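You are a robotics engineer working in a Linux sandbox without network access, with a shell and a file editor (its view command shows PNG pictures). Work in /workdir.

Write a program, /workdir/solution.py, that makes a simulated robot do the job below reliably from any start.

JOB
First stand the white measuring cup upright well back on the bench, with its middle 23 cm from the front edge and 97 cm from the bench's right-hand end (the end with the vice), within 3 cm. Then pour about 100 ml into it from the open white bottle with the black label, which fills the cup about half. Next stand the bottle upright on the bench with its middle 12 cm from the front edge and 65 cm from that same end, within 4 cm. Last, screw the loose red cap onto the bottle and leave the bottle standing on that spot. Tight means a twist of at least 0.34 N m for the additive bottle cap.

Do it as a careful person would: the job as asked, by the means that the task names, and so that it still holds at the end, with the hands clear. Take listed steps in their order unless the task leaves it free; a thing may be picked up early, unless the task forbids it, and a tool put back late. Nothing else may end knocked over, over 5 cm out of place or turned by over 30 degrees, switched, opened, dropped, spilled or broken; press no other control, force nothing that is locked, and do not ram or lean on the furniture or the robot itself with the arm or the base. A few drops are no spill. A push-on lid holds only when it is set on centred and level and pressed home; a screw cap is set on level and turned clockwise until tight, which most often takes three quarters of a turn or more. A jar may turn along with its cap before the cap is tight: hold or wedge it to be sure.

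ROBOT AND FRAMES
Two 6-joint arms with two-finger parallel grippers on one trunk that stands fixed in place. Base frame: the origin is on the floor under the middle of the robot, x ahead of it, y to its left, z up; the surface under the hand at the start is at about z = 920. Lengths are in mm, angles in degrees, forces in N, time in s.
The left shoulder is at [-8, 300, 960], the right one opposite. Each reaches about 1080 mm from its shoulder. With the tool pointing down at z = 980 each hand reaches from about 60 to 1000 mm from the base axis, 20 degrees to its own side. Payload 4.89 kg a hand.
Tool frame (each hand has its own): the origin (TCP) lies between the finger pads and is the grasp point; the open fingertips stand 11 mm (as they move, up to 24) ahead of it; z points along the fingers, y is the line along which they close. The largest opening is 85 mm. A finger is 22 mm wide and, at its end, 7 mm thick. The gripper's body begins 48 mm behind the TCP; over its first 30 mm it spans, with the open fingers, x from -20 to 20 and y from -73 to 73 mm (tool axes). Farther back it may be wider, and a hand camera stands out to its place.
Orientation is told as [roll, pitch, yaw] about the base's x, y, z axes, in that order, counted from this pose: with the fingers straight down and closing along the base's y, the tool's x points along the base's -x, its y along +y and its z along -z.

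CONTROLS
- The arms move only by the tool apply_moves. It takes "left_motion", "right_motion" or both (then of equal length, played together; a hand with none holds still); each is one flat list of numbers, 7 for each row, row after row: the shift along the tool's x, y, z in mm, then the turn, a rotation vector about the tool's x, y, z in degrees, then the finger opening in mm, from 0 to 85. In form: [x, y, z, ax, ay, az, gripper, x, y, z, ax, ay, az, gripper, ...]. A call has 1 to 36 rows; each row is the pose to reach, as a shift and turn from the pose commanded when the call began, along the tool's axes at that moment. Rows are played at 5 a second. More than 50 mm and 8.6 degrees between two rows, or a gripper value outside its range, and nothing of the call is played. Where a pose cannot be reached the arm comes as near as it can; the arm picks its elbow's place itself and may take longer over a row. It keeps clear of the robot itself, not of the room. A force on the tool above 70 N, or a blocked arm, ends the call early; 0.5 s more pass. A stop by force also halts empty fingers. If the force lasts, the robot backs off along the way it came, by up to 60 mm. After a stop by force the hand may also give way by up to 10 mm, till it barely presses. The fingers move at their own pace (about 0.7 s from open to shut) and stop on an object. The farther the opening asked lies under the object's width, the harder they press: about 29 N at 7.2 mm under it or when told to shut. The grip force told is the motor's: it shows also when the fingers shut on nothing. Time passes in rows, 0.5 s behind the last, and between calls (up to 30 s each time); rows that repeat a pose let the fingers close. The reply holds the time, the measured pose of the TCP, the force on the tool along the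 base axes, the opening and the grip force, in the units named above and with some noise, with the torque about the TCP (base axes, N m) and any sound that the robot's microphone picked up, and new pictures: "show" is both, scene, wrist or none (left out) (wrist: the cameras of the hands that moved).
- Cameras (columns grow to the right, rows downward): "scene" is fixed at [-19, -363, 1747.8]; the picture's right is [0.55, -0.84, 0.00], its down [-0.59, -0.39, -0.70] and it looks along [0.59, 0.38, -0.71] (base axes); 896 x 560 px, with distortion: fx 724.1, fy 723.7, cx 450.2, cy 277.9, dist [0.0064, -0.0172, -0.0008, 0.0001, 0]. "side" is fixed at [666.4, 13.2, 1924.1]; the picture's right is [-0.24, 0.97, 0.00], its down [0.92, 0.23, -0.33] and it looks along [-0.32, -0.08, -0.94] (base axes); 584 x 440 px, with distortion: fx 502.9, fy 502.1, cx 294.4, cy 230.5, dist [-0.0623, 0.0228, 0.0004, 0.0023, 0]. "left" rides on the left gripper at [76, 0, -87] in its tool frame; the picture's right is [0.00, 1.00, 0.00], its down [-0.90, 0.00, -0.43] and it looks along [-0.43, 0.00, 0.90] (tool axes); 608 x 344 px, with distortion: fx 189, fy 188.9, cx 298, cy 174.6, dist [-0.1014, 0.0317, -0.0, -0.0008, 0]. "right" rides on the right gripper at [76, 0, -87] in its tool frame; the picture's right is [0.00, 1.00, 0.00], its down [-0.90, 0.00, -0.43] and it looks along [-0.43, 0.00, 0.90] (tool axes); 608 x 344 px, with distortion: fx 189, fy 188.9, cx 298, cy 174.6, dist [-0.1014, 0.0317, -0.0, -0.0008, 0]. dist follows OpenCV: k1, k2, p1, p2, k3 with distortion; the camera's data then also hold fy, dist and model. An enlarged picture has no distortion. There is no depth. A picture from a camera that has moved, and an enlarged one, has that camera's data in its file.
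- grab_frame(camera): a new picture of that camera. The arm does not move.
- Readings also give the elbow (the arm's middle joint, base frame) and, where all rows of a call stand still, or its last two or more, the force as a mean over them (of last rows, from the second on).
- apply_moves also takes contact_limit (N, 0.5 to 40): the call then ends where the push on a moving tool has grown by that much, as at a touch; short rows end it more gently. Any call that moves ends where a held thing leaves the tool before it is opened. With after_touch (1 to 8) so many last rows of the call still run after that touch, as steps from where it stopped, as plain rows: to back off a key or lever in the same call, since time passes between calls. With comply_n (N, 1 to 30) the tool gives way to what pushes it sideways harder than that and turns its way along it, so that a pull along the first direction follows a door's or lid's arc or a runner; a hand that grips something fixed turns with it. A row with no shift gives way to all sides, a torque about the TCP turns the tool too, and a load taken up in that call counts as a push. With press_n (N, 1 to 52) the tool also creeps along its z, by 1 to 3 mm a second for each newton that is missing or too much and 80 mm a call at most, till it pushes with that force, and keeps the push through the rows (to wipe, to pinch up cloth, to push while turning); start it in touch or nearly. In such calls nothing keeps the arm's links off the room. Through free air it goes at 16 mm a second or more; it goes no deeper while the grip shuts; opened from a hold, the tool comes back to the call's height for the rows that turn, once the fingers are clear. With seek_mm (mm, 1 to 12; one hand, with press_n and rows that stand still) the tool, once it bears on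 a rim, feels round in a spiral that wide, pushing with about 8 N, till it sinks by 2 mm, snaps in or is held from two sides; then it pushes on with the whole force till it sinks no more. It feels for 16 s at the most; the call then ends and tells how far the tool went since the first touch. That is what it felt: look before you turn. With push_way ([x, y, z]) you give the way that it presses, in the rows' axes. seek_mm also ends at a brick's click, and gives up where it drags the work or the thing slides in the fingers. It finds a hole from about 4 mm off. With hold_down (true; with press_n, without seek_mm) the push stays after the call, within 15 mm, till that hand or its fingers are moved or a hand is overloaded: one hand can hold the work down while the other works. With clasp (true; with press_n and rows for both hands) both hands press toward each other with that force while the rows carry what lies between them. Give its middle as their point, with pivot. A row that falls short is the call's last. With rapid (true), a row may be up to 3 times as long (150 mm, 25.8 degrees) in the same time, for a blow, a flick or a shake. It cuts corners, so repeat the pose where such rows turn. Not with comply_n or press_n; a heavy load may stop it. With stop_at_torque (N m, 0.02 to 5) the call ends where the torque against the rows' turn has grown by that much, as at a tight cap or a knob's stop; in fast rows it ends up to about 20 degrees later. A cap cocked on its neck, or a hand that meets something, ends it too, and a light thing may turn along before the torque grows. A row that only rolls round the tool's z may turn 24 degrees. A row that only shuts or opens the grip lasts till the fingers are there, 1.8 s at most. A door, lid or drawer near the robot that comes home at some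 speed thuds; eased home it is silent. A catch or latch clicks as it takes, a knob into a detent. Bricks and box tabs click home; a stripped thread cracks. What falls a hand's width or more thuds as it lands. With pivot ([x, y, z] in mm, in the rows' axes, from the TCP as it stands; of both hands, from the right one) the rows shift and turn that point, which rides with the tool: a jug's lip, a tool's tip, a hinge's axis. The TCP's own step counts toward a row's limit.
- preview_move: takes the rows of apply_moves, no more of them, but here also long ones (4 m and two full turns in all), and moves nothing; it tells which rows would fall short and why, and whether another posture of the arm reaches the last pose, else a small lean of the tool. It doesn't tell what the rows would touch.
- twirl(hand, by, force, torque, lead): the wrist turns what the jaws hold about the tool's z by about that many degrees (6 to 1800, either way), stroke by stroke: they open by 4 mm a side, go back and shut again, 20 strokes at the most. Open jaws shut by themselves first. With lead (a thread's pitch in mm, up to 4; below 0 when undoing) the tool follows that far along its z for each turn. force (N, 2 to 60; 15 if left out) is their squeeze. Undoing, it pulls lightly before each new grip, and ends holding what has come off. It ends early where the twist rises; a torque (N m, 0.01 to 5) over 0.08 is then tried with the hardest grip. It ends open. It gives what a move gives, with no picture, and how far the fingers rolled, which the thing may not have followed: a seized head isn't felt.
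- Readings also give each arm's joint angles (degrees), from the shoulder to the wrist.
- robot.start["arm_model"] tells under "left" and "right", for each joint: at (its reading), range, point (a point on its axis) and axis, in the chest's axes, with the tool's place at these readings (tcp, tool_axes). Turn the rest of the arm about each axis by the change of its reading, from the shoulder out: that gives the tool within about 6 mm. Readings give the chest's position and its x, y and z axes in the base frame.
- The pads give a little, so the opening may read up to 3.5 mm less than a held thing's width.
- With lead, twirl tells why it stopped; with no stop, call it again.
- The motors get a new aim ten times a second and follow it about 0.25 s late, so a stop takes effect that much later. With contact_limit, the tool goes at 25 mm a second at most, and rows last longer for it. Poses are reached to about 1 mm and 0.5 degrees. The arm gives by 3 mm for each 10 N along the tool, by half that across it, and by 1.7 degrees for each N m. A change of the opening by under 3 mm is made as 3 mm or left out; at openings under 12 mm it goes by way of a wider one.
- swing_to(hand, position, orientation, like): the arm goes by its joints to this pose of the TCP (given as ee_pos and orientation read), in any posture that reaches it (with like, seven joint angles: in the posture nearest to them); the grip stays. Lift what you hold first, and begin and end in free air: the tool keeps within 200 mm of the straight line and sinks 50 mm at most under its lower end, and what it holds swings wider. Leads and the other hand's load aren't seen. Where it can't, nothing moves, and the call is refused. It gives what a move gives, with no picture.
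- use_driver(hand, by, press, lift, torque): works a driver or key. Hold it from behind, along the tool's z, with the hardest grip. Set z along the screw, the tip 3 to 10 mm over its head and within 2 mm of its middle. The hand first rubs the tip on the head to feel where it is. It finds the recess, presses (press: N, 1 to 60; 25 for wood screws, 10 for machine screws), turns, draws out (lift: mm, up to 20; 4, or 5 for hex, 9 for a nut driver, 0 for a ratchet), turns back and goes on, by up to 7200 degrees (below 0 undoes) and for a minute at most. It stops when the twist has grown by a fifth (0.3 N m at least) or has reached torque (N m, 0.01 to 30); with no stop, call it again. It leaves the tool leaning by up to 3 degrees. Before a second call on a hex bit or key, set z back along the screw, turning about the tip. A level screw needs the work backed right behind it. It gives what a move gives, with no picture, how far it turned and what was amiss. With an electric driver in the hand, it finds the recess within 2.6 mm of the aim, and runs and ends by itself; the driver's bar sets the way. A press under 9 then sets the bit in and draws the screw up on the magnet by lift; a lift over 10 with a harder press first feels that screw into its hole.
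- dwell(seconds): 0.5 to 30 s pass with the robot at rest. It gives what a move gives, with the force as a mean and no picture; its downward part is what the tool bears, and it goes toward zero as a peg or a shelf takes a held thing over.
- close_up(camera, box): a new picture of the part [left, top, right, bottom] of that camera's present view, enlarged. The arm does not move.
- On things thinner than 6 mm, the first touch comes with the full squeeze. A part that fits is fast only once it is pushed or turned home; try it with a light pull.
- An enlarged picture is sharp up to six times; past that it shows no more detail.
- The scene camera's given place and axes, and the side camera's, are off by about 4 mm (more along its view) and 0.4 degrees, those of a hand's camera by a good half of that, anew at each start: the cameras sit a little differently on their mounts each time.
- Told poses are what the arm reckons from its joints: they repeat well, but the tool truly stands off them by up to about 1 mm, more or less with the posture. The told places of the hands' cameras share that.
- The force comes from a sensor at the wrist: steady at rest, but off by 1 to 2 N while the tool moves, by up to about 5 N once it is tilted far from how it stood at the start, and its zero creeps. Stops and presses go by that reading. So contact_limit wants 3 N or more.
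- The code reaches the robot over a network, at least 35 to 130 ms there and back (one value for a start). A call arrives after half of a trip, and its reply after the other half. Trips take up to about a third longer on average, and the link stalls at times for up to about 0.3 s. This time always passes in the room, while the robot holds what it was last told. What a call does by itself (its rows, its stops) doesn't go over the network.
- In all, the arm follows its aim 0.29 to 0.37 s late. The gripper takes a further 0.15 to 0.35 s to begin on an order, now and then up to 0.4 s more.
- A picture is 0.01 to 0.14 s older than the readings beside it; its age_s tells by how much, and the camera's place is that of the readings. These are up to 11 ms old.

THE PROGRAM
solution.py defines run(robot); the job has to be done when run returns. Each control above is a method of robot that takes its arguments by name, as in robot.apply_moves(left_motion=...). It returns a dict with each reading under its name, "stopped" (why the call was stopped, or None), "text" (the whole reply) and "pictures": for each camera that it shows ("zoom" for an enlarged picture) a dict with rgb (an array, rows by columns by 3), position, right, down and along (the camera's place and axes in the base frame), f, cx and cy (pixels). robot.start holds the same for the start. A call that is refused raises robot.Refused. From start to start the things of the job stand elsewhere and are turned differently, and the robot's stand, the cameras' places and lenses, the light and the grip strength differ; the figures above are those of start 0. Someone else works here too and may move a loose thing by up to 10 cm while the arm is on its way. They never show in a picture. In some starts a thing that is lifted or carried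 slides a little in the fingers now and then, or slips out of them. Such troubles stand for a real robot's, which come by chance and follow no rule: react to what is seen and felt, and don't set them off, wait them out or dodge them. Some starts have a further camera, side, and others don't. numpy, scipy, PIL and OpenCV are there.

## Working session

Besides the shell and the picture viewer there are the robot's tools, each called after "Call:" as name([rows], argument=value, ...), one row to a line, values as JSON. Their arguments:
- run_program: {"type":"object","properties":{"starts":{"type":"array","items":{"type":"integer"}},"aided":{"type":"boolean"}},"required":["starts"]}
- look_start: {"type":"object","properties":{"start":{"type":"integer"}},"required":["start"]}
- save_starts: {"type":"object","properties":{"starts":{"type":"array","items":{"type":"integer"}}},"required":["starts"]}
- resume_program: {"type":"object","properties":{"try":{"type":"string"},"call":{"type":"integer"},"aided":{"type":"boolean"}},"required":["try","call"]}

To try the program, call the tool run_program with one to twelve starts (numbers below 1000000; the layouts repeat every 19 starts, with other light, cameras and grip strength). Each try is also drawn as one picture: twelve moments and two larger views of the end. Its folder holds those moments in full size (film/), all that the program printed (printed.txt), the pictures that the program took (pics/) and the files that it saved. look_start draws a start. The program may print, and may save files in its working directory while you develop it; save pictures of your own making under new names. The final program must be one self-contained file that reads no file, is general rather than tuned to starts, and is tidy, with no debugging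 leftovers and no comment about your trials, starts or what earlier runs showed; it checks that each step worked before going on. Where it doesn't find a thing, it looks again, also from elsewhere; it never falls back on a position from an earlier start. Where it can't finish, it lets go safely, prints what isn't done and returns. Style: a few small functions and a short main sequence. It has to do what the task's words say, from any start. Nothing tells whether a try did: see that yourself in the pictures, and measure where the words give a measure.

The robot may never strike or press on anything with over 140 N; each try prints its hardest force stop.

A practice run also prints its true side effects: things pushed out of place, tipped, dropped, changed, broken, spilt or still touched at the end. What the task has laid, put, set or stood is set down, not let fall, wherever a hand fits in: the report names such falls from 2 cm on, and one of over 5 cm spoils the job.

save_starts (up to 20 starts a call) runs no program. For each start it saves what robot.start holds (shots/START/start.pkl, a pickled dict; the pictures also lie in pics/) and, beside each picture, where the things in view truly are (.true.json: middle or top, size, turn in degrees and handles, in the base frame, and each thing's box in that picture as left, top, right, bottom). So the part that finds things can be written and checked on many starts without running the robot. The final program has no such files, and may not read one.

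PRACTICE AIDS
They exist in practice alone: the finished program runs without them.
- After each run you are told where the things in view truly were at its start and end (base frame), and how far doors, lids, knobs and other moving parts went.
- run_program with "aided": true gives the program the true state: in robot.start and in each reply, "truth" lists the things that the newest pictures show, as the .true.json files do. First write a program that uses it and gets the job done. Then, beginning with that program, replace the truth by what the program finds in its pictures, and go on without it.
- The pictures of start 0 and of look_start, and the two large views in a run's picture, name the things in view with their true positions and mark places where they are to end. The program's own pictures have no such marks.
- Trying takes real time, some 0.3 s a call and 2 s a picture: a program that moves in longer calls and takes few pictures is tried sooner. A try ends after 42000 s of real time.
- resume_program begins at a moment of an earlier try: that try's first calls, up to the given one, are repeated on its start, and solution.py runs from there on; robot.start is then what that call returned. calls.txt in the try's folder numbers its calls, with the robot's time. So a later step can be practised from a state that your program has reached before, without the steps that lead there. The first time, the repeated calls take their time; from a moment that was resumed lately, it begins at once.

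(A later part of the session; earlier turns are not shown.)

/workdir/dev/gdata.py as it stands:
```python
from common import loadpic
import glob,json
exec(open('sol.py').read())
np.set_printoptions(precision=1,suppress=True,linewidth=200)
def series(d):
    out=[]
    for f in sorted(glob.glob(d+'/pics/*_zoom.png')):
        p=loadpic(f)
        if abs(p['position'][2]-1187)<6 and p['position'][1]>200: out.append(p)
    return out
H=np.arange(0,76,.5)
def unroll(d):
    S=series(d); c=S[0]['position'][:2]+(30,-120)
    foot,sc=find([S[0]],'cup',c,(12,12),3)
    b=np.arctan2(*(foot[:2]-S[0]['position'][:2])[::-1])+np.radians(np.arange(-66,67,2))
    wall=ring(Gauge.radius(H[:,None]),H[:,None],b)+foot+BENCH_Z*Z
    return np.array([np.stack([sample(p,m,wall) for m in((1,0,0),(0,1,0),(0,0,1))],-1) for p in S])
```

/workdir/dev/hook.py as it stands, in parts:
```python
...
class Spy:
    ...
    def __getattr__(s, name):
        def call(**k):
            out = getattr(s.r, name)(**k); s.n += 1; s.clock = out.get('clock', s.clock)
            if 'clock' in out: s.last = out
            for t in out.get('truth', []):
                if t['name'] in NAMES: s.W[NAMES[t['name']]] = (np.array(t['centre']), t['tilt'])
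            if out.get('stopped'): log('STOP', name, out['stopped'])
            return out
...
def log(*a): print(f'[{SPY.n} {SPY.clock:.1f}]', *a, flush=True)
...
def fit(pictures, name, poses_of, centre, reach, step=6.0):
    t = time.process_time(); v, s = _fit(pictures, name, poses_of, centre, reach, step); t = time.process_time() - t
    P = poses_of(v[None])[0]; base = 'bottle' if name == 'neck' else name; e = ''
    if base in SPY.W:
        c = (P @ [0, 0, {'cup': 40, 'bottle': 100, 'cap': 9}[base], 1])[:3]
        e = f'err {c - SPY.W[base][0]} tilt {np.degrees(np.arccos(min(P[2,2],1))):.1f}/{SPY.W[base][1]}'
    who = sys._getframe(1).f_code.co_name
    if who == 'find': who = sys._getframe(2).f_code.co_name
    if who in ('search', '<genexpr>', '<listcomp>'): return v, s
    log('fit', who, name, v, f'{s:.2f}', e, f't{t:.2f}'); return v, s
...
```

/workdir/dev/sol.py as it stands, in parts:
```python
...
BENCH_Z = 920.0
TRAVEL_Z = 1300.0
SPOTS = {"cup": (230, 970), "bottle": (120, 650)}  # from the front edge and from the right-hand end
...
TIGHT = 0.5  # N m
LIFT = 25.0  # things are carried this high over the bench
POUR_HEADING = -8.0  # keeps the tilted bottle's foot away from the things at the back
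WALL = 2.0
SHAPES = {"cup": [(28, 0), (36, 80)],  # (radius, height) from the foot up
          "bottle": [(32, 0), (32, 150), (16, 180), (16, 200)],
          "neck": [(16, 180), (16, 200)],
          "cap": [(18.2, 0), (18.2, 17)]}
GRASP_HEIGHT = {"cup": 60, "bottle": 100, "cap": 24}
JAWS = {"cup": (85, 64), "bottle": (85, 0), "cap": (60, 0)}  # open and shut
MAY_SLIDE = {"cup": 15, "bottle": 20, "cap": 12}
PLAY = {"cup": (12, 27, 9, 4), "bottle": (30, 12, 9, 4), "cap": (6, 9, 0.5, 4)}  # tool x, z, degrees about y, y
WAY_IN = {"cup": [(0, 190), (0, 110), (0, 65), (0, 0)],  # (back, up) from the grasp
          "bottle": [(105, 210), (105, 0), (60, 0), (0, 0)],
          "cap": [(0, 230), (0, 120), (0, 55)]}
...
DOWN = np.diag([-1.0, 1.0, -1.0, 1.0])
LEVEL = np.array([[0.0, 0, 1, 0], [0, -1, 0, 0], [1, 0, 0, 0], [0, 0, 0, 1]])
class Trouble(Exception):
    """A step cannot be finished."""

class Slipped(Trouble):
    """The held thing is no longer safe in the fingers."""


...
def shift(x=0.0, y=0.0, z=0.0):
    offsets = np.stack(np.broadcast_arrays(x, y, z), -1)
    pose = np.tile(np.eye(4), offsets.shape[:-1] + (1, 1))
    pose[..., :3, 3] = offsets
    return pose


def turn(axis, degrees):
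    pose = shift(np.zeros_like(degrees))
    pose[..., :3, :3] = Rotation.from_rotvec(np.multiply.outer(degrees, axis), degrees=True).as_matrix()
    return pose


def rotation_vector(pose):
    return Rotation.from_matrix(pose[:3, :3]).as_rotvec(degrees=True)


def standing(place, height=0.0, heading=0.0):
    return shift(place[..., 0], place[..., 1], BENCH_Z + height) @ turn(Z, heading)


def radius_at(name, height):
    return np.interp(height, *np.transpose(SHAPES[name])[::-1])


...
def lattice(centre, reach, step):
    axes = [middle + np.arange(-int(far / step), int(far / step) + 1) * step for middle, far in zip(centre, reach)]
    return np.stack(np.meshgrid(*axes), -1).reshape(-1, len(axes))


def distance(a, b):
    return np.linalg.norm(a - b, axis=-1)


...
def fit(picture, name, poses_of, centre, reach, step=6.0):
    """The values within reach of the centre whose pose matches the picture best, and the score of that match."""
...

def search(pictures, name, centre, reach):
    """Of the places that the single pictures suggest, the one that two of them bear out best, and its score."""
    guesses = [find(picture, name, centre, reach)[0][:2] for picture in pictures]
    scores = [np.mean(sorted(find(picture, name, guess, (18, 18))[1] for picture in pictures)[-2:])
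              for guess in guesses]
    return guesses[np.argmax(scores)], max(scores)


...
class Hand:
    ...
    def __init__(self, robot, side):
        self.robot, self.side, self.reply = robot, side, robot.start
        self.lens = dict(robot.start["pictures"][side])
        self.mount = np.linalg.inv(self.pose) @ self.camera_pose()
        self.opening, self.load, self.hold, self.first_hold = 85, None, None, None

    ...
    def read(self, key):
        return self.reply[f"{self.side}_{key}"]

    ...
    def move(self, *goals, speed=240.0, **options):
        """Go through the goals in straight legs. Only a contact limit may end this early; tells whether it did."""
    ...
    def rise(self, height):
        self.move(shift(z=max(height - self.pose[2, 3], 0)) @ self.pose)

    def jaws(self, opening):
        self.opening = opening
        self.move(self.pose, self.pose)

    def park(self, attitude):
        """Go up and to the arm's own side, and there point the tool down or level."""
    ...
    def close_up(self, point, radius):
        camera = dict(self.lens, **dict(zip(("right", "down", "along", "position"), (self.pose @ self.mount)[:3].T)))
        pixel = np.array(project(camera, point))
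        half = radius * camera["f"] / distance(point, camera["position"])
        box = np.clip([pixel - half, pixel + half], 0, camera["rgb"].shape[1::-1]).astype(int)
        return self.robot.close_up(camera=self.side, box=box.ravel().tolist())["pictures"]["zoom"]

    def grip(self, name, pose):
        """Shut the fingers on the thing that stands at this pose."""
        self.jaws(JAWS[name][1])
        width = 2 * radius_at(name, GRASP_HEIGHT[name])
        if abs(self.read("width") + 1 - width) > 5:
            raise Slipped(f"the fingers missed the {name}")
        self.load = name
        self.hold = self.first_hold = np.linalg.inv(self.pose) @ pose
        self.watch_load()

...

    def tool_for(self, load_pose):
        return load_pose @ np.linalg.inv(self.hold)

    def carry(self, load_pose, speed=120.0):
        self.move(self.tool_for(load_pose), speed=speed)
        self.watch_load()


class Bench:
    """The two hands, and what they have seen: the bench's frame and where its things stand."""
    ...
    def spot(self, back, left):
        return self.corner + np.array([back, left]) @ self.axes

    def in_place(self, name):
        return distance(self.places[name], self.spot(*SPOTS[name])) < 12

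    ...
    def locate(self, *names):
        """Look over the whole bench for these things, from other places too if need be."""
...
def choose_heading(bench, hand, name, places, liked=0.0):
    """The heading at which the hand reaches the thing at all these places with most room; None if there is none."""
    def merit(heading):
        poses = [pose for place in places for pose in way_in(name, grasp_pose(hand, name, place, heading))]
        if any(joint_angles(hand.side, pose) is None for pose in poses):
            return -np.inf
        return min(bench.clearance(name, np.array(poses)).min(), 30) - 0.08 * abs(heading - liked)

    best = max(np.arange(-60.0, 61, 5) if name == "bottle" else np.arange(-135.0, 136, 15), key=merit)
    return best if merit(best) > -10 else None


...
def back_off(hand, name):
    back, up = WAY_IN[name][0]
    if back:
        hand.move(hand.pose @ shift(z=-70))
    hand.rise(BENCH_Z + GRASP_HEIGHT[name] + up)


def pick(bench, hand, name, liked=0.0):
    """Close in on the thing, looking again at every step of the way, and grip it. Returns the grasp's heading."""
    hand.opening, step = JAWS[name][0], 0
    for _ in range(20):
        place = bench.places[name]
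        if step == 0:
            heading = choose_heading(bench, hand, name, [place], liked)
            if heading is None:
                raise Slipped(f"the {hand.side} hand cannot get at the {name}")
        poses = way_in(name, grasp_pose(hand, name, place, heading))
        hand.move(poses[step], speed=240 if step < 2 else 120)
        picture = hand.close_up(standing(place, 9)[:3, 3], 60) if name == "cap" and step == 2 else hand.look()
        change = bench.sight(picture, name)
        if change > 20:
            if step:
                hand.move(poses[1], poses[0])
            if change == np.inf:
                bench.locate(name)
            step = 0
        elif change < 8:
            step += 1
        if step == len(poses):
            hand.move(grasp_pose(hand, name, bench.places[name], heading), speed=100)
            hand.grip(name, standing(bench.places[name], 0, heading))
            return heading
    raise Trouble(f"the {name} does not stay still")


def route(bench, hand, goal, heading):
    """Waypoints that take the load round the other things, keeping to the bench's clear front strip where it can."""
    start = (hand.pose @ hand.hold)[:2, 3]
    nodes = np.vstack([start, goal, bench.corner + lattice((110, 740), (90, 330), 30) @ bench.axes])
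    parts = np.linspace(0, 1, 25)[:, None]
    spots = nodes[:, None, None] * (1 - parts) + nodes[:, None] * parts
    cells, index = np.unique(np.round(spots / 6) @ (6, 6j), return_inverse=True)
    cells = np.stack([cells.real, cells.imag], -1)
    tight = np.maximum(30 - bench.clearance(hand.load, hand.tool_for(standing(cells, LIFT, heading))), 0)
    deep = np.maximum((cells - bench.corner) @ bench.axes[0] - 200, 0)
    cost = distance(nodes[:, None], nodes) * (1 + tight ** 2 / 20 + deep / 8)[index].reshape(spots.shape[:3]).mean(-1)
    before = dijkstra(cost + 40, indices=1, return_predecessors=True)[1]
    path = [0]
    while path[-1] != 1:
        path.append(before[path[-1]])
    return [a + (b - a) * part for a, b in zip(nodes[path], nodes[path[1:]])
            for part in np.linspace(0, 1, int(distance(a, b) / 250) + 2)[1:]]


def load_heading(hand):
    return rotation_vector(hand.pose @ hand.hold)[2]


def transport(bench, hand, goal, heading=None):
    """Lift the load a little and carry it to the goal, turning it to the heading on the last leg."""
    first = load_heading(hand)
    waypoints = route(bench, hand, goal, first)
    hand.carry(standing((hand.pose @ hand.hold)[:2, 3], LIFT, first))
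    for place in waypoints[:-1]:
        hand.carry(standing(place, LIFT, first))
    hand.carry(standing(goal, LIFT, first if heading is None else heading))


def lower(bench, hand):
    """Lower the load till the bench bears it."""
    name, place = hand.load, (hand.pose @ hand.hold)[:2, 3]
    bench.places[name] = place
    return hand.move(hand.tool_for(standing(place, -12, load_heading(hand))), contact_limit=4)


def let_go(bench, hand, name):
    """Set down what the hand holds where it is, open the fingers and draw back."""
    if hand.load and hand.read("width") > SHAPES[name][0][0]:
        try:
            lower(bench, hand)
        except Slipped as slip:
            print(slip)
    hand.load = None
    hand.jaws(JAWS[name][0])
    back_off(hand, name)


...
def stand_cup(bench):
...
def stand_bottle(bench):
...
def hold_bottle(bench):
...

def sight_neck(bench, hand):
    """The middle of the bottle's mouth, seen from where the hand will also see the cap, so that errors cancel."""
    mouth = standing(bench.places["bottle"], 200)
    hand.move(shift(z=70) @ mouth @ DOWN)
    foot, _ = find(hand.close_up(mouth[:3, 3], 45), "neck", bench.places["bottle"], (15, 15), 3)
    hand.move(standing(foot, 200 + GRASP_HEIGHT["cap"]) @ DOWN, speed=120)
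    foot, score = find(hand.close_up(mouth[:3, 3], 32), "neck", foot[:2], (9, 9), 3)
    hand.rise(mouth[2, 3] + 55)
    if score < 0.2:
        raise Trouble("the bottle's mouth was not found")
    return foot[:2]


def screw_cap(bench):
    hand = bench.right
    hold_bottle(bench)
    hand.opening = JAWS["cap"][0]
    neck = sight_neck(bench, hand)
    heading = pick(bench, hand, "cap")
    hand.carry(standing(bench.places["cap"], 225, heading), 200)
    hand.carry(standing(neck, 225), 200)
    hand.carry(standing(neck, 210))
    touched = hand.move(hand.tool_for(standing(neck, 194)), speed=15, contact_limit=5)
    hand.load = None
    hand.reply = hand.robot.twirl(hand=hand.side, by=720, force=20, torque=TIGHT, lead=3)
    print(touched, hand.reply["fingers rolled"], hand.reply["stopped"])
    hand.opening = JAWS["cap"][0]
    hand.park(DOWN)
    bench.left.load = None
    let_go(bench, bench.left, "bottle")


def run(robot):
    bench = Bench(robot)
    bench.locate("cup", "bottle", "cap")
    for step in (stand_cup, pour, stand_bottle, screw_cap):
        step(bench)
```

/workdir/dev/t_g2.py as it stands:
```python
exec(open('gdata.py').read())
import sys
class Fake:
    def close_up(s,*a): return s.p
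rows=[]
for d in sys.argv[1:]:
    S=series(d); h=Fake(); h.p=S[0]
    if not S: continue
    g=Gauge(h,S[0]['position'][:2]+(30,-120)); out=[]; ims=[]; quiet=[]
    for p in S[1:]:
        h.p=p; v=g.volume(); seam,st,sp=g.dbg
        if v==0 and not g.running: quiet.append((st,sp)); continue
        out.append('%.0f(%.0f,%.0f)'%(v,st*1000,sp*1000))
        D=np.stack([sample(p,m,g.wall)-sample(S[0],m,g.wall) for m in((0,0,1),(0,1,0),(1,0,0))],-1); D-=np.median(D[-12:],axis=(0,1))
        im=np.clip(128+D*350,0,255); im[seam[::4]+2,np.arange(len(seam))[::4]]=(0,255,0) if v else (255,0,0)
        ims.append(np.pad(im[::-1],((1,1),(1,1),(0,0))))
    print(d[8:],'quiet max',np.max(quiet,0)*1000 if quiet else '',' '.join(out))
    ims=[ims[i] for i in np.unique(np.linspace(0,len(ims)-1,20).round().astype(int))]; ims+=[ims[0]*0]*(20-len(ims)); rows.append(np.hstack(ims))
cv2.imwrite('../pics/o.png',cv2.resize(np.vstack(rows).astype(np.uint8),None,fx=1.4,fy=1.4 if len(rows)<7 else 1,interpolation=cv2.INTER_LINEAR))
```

View /workdir/pics/m.png

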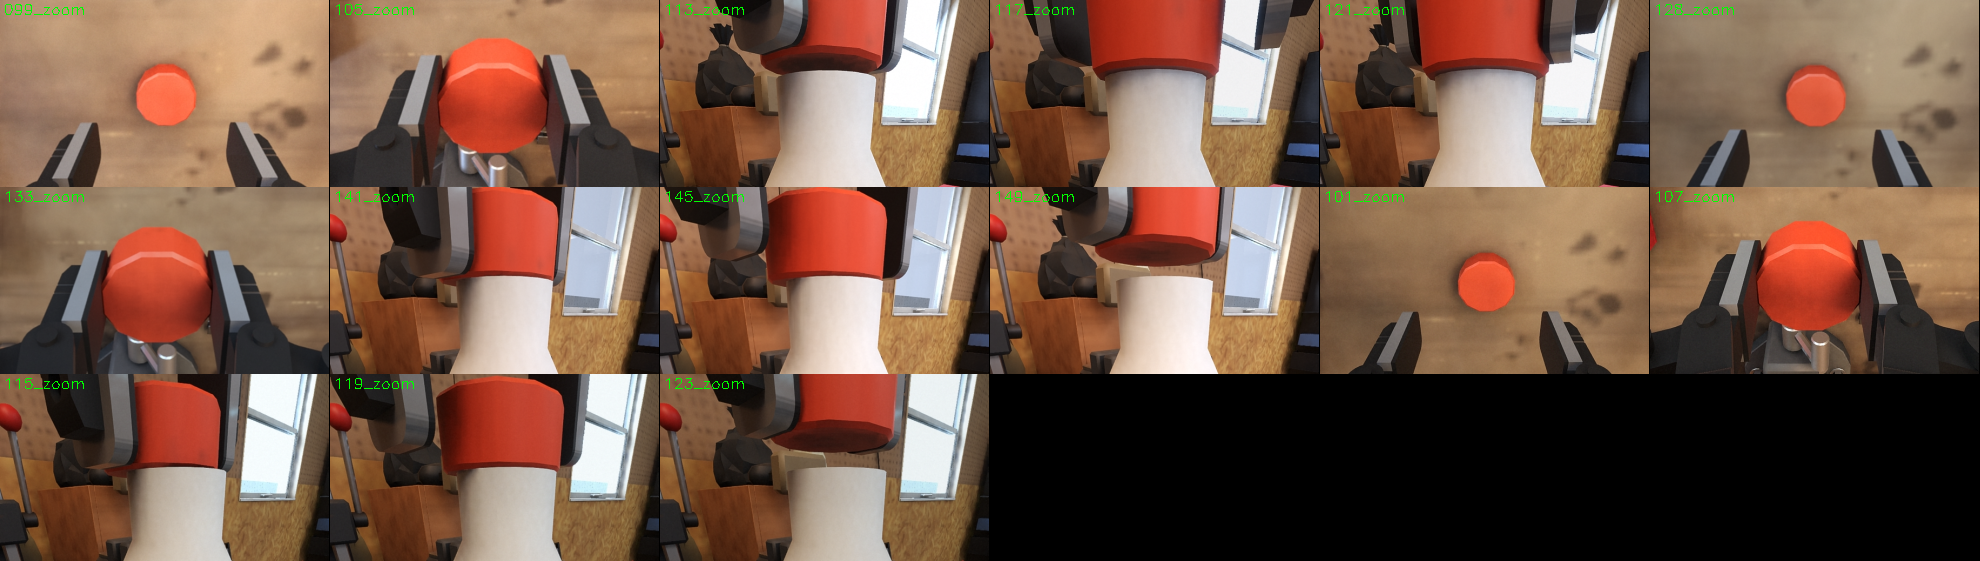

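```bash
cd /workdir/dev; python3 - <<'E'
s=open('sol.py').read()
def rep(a,b):
    global s
    assert s.count(a)>=1,a
    s=s.replace(a,b)
def between(a,b,new):
    global s
    i=s.index(a); j=s.index(b,i) if b else len(s); s=s[:i]+new+s[j:]
rep('''class Slipped(Trouble):
    """The held thing is no longer safe in the fingers."""''','''class Setback(Trouble):
    """Something went amiss that letting go and beginning again may mend."""''')
s=s.replace("Slipped","Setback").replace("as slip:","as setback:").replace("print(slip)","print(setback)")
rep('''def search(''','''def pinpoint(picture, name, place, height=0.0):
    """The place of a small thing seen from close above: where the line of sight to it meets its known height."""
    foot, score = fit(picture, name, lambda at: standing(at, height + at[:, 2]), (*place, 0), (15, 15, 9), 3)
    if score < 0.3:
        raise Setback(f"the {name} was not seen where it should be")
    ray = foot + (BENCH_Z + height + SHAPES[name][-1][1] - 7) * Z - picture["position"]
    return (foot - ray * foot[2] / ray[2])[:2]


def search(''')
rep('''                raise (Setback if self.load else Trouble)(f"the {self.side} hand was stopped: {stop}")
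            origin = origin @ steps[-1]
''','''                raise Setback(f"the {self.side} hand was stopped: {stop}")
            origin = origin @ steps[-1]
        miss = np.linalg.inv(self.pose) @ goals[-1]
        if np.linalg.norm(miss[:3, 3]) > 15 or np.linalg.norm(rotation_vector(miss)) > 6:
            raise Setback(f"the {self.side} hand fell short of its aim")
''')
between("    def grip(self","    def tool_for",'''    def view_of_grasp(self, name):
        return self.close_up((self.pose @ (0, 0, 14, 1))[:3], 32) if name in ("cap", "neck") else self.look()

    def grip(self, name, place, heading, height=0.0):
        """Shut the fingers on the thing that stands there, and note how it lies in them."""
        self.jaws(JAWS[name][1])
        if abs(self.read("width") + 1 - 2 * radius_at(name, GRASP_HEIGHT[name])) > 5:
            raise Setback(f"the fingers missed the {name}")
        picture = self.view_of_grasp(name)
        if name == "cap":
            place = pinpoint(picture, name, place, height)
        self.load = name
        self.hold = self.first_hold = np.linalg.inv(self.pose) @ standing(place, height, heading)
        self.first_look = self.fit_load(picture, np.zeros(4))[0]

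    def held(self, slide):
        """The load's pose in the tool's frame after it has slid between the pads and turned about their axis."""
        return shift(*np.moveaxis(slide[..., :3], -1, 0)) @ turn(Y, slide[..., 3]) @ self.first_hold

    def fit_load(self, picture, about):
        pose = self.pose
        return fit(picture, self.load, lambda slide: pose @ self.held(slide), about, PLAY[self.load], 3)

    def watch_load(self):
        look, score = self.fit_load(self.view_of_grasp(self.load), self.first_look)
        slide = look - self.first_look
        if score > 0.15:
            self.hold = self.held(slide)
        if score <= 0.15 or np.linalg.norm(slide[:3]) > MAY_SLIDE[self.load] or abs(slide[3]) > 9:
            raise Setback(f"the {self.load} slipped in the fingers")

''')
between('PLAY = ','WAY_IN','PLAY = {"cup": (12, 4, 27, 9), "bottle": (30, 4, 12, 9), "cap": (6, 4, 9, 0.5)}  # tool x, y, z, and degrees\n')
rep("self.opening, self.load, self.hold, self.first_hold = 85, None, None, None","self.opening, self.load = 85, None\n        self.hold = self.first_hold = self.first_look = None")
rep("hand.grip(name, standing(bench.places[name], 0, heading))","hand.grip(name, bench.places[name], heading)")
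rep('''    def in_place(self, name):
        return distance(self.places[name], self.spot(*SPOTS[name])) < 12''','''    def in_place(self, name, tolerance=12):
        return distance(self.places[name], self.spot(*SPOTS[name])) < tolerance''')
rep('''    best = max(np.arange(-60.0, 61, 5) if name == "bottle" else np.arange(-135.0, 136, 15), key=merit)
''','''    headings = np.arange(-60.0, 61, 5) if name == "bottle" else np.arange(-165.0, 166, 15)
    now = rotation_vector(hand.pose @ (LEVEL if hand.is_level else DOWN))[2]
    best = max(headings[np.abs(headings - now) < 170], key=merit)
''')
rep('''    back, up = WAY_IN[name][0]
    if back:
        hand.move(hand.pose @ shift(z=-70))
    hand.rise(BENCH_Z + GRASP_HEIGHT[name] + up)''','''    if hand.is_level and hand.pose[2, 3] < BENCH_Z + 200:
        hand.move(hand.pose @ shift(z=-70))
    hand.rise(BENCH_Z + GRASP_HEIGHT[name] + WAY_IN[name][0][1])''')
rep("lattice((110, 740), (90, 330), 30)","lattice((140, 740), (90, 330), 30)")
between("def lower(","def let_go",'''def lower(bench, hand):
    """Lower the load till the bench bears it. The cap goes back to where it came from."""
    name, heading = hand.load, load_heading(hand)
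    if name == "cap":
        hand.move(hand.tool_for(standing(bench.places[name], max(load_height(hand), LIFT), heading)))
        hand.carry(standing(bench.places[name], 40, heading))
    bench.places[name] = (hand.pose @ hand.hold)[:2, 3]
    for _ in range(3):
        hand.move(hand.tool_for(standing(bench.places[name], -14, heading)), contact_limit=4)
        if load_height(hand) < 6:
            return


''')
rep("        hand.carry(standing(bench.places[name], 40, heading))\n","        hand.move(hand.tool_for(standing(bench.places[name], LIFT, heading)))\n")
rep('''def transport(''','''def load_height(hand):
    return (hand.pose @ hand.hold)[2, 3] - BENCH_Z


def transport(''')
between("def sight_neck(",None,'''def sight_neck(bench, hand):
    """The middle of the bottle's mouth, seen from where the hand also sees the cap, so that errors cancel."""
    hand.opening, place = JAWS["cap"][0], bench.places["bottle"]
    hand.move(standing(place, MOUTH + 60) @ DOWN)
    place = pinpoint(hand.close_up(standing(place, MOUTH)[:3, 3], 45), "neck", place)
    hand.move(standing(place, MOUTH + 12) @ DOWN, speed=120)
    place = pinpoint(hand.view_of_grasp("neck"), "neck", place)
    hand.rise(BENCH_Z + MOUTH + 55)
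    return place


def tighten(hand, neck):
    """Set the held cap on the neck and turn it. Tells whether it is tight; a loose cap is back in the fingers."""
    hand.carry(standing(neck, MOUTH + 11))
    hand.move(hand.tool_for(standing(neck, MOUTH + 10)), hand.tool_for(standing(neck, MOUTH - 4)),
              speed=15, contact_limit=5)
    seat = hand.pose
    for _ in range(3):
        hand.load = None
        hand.reply = hand.robot.twirl(hand=hand.side, by=720, force=20, torque=TIGHT, lead=3)
        tight = "torque asked" in (hand.reply["stopped"] or "")
        hand.jaws(JAWS["cap"][0])
        hand.move(seat)
        hand.grip("cap", neck, 0.0, MOUTH)
        if not hand.move(shift(z=9) @ seat, speed=10, contact_limit=6):
            return False
        hand.move(seat)
        if tight:
            break
    hand.load = None
    hand.jaws(JAWS["cap"][0])
    if not tight:
        raise Trouble("the cap is on, but it does not come tight")
    return True


def screw_cap(bench):
    hand = bench.right
    hold_bottle(bench)
    for _ in range(4):
        try:
            neck = sight_neck(bench, hand)
            heading = pick(bench, hand, "cap")
            hand.carry(standing(bench.places["cap"], MOUTH + 25, heading), 200)
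            hand.carry(standing(neck, MOUTH + 25), 200)
            if any(tighten(hand, neck + (aside, 0)) for aside in (0, 0, 2.5, -2.5)):
                hand.park(DOWN)
                let_go(bench, bench.left, "bottle")
                return
        except Setback as setback:
            print(setback)
        let_go(bench, hand, "cap")
    raise Trouble("the cap could not be screwed on")


def review(bench):
    """Look over the bench once more, and put back what is no longer on its spot."""
    bench.left.park(DOWN)
    bench.locate("cup", "bottle")
    if not bench.in_place("cup", 24):
        stand_cup(bench)
    if not bench.in_place("bottle", 32):
        bench.right.park(LEVEL)
        stand_bottle(bench)


def clear_hands(bench):
    for hand in (bench.right, bench.left):
        try:
            let_go(bench, hand, hand.load or ("bottle" if hand.is_level else "cup"))
            hand.rise(TRAVEL_Z)
        except (Trouble, hand.robot.Refused) as trouble:
            print(trouble)


def run(robot):
    bench = Bench(robot)
    steps = [stand_cup, pour, stand_bottle, screw_cap, review]
    try:
        bench.locate("cup", "bottle", "cap")
        while steps:
            steps[0](bench)
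            steps.pop(0)
        print("the job is done")
    except (Trouble, robot.Refused) as trouble:
        print(f"{trouble}; not done: " + ", ".join(step.__name__.replace("_", " ") for step in steps))
    clear_hands(bench)
''')
rep("WALL = 2.0\n","WALL = 2.0\nMOUTH = 200.0  # the bottle's height\n")
rep('''    if hand.load and hand.read("width") > SHAPES[name][0][0]:
''','''    if hand.load and hand.read("width") > SHAPES[name][0][0] and load_height(hand) > 2:
''')
open('sol.py','w').write(s)
h=open('hook.py').read()
h=h.replace("def run(robot):","_tighten = tighten\ndef tighten(hand, neck):\n    r = _tighten(hand, neck); hand.look(); log('tighten', r, SPY.W['cap'][0] - SPY.W['bottle'][0] if SPY.W else ''); return r\ndef run(robot):")
h=h.replace("if out.get('stopped'): log('STOP', name, out['stopped'])","if out.get('stopped'): log('STOP', name, out['stopped'][:70], out.get('fingers rolled', ''), out['right_ee_pos'][2])")
h=h.replace("if who == 'find':","if who in ('find', 'fit_load'):")
open('hook.py','w').write(h)
E
cat sol.py hook.py > ../solution.py; python3 -c "import ast;ast.parse(open('/workdir/solution.py').read())"; wc -l sol.py
```

```text
799 sol.py
```

Call:
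run_program(starts=[21,23,35,37], aided=true)

```text
start 21: the program ran to its end; ended at 240 s after 225 calls; force stops 0; side effects: none; picture: runs/011_start21/film.png
truly, at the start (base frame, mm): measuring cup middle [520.0, 210.0, 960.0], turned 99.0 degrees; long workbench top [830.0, 450.0, 920.0], turned 180.0 degrees; additive bottle middle [529.0, -128.0, 1020.0], turned -79.0 degrees; additive bottle cap middle [520.0, -300.0, 929.0], turned 180.0 degrees; bench vice screw handle middle [708.0, -314.0, 1001.0], turned to 840.0 degrees (shut 0.0, open 4800.0); bench vice jaw middle [785.0, -320.0, 999.0], slid to 14.0 (shut 0.0, open 80.0); spark plug middle [683.0, 142.0, 930.0], turned -100.0 degrees; carburettor middle [700.0, 40.0, 949.0], turned -90.0 degrees; paint tin middle [700.0, 300.0, 975.0], turned -90.0 degrees; socket middle [694.0, 230.0, 938.0], turned -88.0 degrees; piece of chain middle [760.0, -200.0, 925.0], turned -95.0 degrees; sooty spark plug middle [783.0, 141.0, 930.0], turned -85.0 degrees
truly, at the end (base frame, mm): measuring cup middle [609.0, 201.0, 960.0], turned 100.0 degrees; long workbench top [830.0, 450.0, 920.0], turned 180.0 degrees; additive bottle middle [500.0, -119.0, 1020.0], turned -89.0 degrees; socket case lid middle [538.0, -610.0, 956.0], turned to -0.0 degrees (shut 0.0, open 115.0); socket case middle [540.0, -610.0, 931.0], turned -90.0 degrees; paint tin middle [700.0, 300.0, 975.0], turned -90.0 degrees; socket middle [688.0, 471.0, 936.0], turned -90.0 degrees; socket middle [690.0, 425.0, 937.0], turned -87.0 degrees; socket middle [693.0, 381.0, 937.0], turned -86.0 degrees; additive bottle cap middle [500.0, -119.0, 1130.0], turned -95.0 degrees
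truly, parts that move: bench vice screw handle turns from 0 (shut) to 4800 (open) degrees: 840 at the start, 840 to 840 on the way, 840 at the end; bench vice jaw slides from 0 (shut) to 80 (open) mm: 14 at the start, 14 to 14 on the way, 14 at the end; chain splitter lever turns from 0 (shut) to 70 (open) degrees: -0 at the start, -0 to -0 on the way, -0 at the end; chain splitter ram slides from 0 (shut) to 28 (open) mm: -0 at the start, -0 to -0 on the way, -0 at the end; socket case lid turns from 0 (shut) to 115 (open) degrees: -0 at the start, -0 to -0 on the way, -0 at the end; spark test button slides from 0 (shut) to 5 (open) mm: -0 at the start, -0 to -0 on the way, -0 at the end
the cup holds about 103 ml
the job is done
 sim 239.5 wall 1130

start 23: the program ran to its end; ended at 312 s after 300 calls; force stops 0; side effects: none; picture: runs/011_start23/film.png
truly, at the start (base frame, mm): measuring cup middle [673.0, -51.0, 960.0], turned 10.0 degrees; long workbench top [830.0, 450.0, 920.0], turned -180.0 degrees; additive bottle middle [568.0, -224.0, 1020.0], turned -107.0 degrees; additive bottle cap middle [520.0, -300.0, 929.0], turned 180.0 degrees; carburettor middle [700.0, 40.0, 949.0], turned -90.0 degrees; spark plug middle [683.0, 142.0, 930.0], turned -100.0 degrees
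truly, at the end (base frame, mm): measuring cup middle [609.0, 199.0, 960.0], turned 15.0 degrees; long workbench top [830.0, 450.0, 920.0], turned -180.0 degrees; additive bottle middle [493.0, -120.0, 1020.0], turned -100.0 degrees; additive bottle cap middle [493.0, -120.0, 1130.0], turned -91.0 degrees; bench vice screw handle middle [708.0, -314.0, 1001.0], turned to 840.0 degrees (shut 0.0, open 4800.0); paint tin middle [700.0, 300.0, 975.0], turned -90.0 degrees; socket middle [690.0, 425.0, 937.0], turned -87.0 degrees; socket middle [693.0, 381.0, 937.0], turned -86.0 degrees; socket middle [688.0, 472.0, 936.0], turned -90.0 degrees; bench vice jaw middle [785.0, -320.0, 999.0], slid to 14.0 (shut 0.0, open 80.0); piston middle [759.0, 389.0, 946.0], turned -92.0 degrees; spark test button middle [810.0, 470.0, 988.0], slid to -0.0 (shut 0.0, open 5.0); socket middle [694.0, 230.0, 938.0], turned -88.0 degrees
truly, parts that move: bench vice screw handle turns from 0 (shut) to 4800 (open) degrees: 840 at the start, 840 to 840 on the way, 840 at the end; bench vice jaw slides from 0 (shut) to 80 (open) mm: 14 at the start, 14 to 14 on the way, 14 at the end; chain splitter lever turns from 0 (shut) to 70 (open) degrees: -0 at the start, -0 to -0 on the way, -0 at the end; chain splitter ram slides from 0 (shut) to 28 (open) mm: -0 at the start, -0 to -0 on the way, -0 at the end; socket case lid turns from 0 (shut) to 115 (open) degrees: -0 at the start, -0 to -0 on the way, -0 at the end; spark test button slides from 0 (shut) to 5 (open) mm: -0 at the start, -0 to -0 on the way, -0 at the end
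the left hand was stopped: stopped in row 5 (left hand): the held thing left the tool; the commanded pose is now the measured one
the cup slipped in the fingers
the cup holds about 93 ml
the right hand cannot get at the bottle
the right hand cannot get at the bottle
the right hand cannot get at the bottle
the right hand cannot get at the bottle
the right hand cannot get at the bottle
the bottle does not stand on its spot; not done: review
 sim 312.0 wall 1145

start 35: the program ran to its end; ended at 134 s after 174 calls; force stops 0; side effects: additive bottle tipped; additive bottle is still touched; picture: runs/011_start35/film.png
truly, at the start (base frame, mm): measuring cup middle [462.0, -173.0, 960.0], turned 10.0 degrees; long workbench top [830.0, 450.0, 920.0], turned 180.0 degrees; additive bottle middle [701.0, -402.0, 1020.0], turned -18.0 degrees; socket case lid middle [538.0, -610.0, 956.0], turned to -0.0 degrees (shut 0.0, open 115.0); socket case middle [540.0, -610.0, 931.0], turned -90.0 degrees; additive bottle cap middle [520.0, -300.0, 929.0], turned 180.0 degrees; bench vice screw handle middle [708.0, -314.0, 1001.0], turned to 840.0 degrees (shut 0.0, open 4800.0); bench vice jaw middle [785.0, -320.0, 999.0], slid to 14.0 (shut 0.0, open 80.0)
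truly, at the end (base frame, mm): measuring cup middle [609.0, 201.0, 960.0], turned 11.0 degrees; long workbench top [830.0, 450.0, 920.0], turned 180.0 degrees; additive bottle middle [569.0, 52.0, 1012.0], turned 11.0 degrees; carburettor middle [700.0, 40.0, 949.0], turned -90.0 degrees; spark plug middle [683.0, 142.0, 930.0], turned -100.0 degrees; socket middle [694.0, 230.0, 938.0], turned -88.0 degrees; sooty spark plug middle [783.0, 141.0, 930.0], turned -85.0 degrees; paint tin middle [700.0, 300.0, 975.0], turned -90.0 degrees; ratchet middle [826.0, -62.0, 934.0], turned -93.0 degrees; screwdriver middle [821.0, 175.0, 931.0], turned -93.0 degrees; bolt middle [875.0, -2.0, 945.0], turned -90.0 degrees; nut middle [876.0, 43.0, 925.0], turned -90.0 degrees; piece of chain middle [760.0, -200.0, 925.0], turned -95.0 degrees; additive bottle cap middle [520.0, -300.0, 929.0], turned 180.0 degrees; socket middle [693.0, 381.0, 937.0], turned -86.0 degrees; spanner middle [885.0, 176.0, 923.0], turned -87.0 degrees
truly, parts that move: socket case lid turns from 0 (shut) to 115 (open) degrees: -0 at the start, -0 to -0 on the way, -0 at the end; bench vice screw handle turns from 0 (shut) to 4800 (open) degrees: 840 at the start, 840 to 840 on the way, 840 at the end; bench vice jaw slides from 0 (shut) to 80 (open) mm: 14 at the start, 14 to 14 on the way, 14 at the end; chain splitter lever turns from 0 (shut) to 70 (open) degrees: -0 at the start, -0 to -0 on the way, -0 at the end; chain splitter ram slides from 0 (shut) to 28 (open) mm: -0 at the start, -0 to -0 on the way, -0 at the end; spark test button slides from 0 (shut) to 5 (open) mm: -0 at the start, -0 to -0 on the way, -0 at the end
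the right hand fell short of its aim
the right hand fell short of its aim; not done: pour, stand bottle, screw cap, review
the right hand fell short of its aim
 sim 133.6 wall 907

start 37: the program ran to its end; ended at 116 s after 126 calls; force stops 0; side effects: additive bottle tipped; additive bottle is still touched; picture: runs/011_start37/film.png
truly, at the start (base frame, mm): measuring cup middle [441.0, 236.0, 960.0], turned 83.0 degrees; long workbench top [830.0, 450.0, 920.0], turned 180.0 degrees; additive bottle middle [660.0, -95.0, 1020.0], turned -13.0 degrees; additive bottle cap middle [520.0, -300.0, 929.0], turned 180.0 degrees; bench vice screw handle middle [708.0, -314.0, 1001.0], turned to 840.0 degrees (shut 0.0, open 4800.0)
truly, at the end (base frame, mm): measuring cup middle [609.0, 205.0, 960.0], turned 81.0 degrees; long workbench top [830.0, 450.0, 920.0], turned 180.0 degrees; additive bottle middle [576.0, 77.0, 1007.0], turned -8.0 degrees; carburettor middle [700.0, 40.0, 949.0], turned -90.0 degrees; spark plug middle [683.0, 142.0, 930.0], turned -100.0 degrees; socket middle [694.0, 230.0, 938.0], turned -88.0 degrees; sooty spark plug middle [783.0, 141.0, 930.0], turned -85.0 degrees; paint tin middle [700.0, 300.0, 975.0], turned -90.0 degrees; ratchet middle [826.0, -62.0, 934.0], turned -93.0 degrees; screwdriver middle [821.0, 175.0, 931.0], turned -93.0 degrees; nut middle [876.0, 43.0, 925.0], turned -90.0 degrees; bolt middle [875.0, -2.0, 945.0], turned -90.0 degrees; spanner middle [885.0, 176.0, 923.0], turned -87.0 degrees; socket middle [693.0, 381.0, 937.0], turned -86.0 degrees; piece of chain middle [760.0, -200.0, 925.0], turned -95.0 degrees; piston middle [759.0, 389.0, 946.0], turned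 -92.0 degrees
truly, parts that move: bench vice screw handle turns from 0 (shut) to 4800 (open) degrees: 840 at the start, 840 to 840 on the way, 840 at the end; bench vice jaw slides from 0 (shut) to 80 (open) mm: 14 at the start, 14 to 14 on the way, 14 at the end; chain splitter lever turns from 0 (shut) to 70 (open) degrees: -0 at the start, -0 to -0 on the way, -0 at the end; chain splitter ram slides from 0 (shut) to 28 (open) mm: -0 at the start, -0 to -0 on the way, -0 at the end; socket case lid turns from 0 (shut) to 115 (open) degrees: -0 at the start, -0 to -0 on the way, -0 at the end; spark test button slides from 0 (shut) to 5 (open) mm: -0 at the start, -0 to -0 on the way, -0 at the end
the bottle slipped in the fingers
the right hand fell short of its aim
the right hand fell short of its aim; not done: pour, stand bottle, screw cap, review
the right hand fell short of its aim
 sim 116.4 wall 236
```

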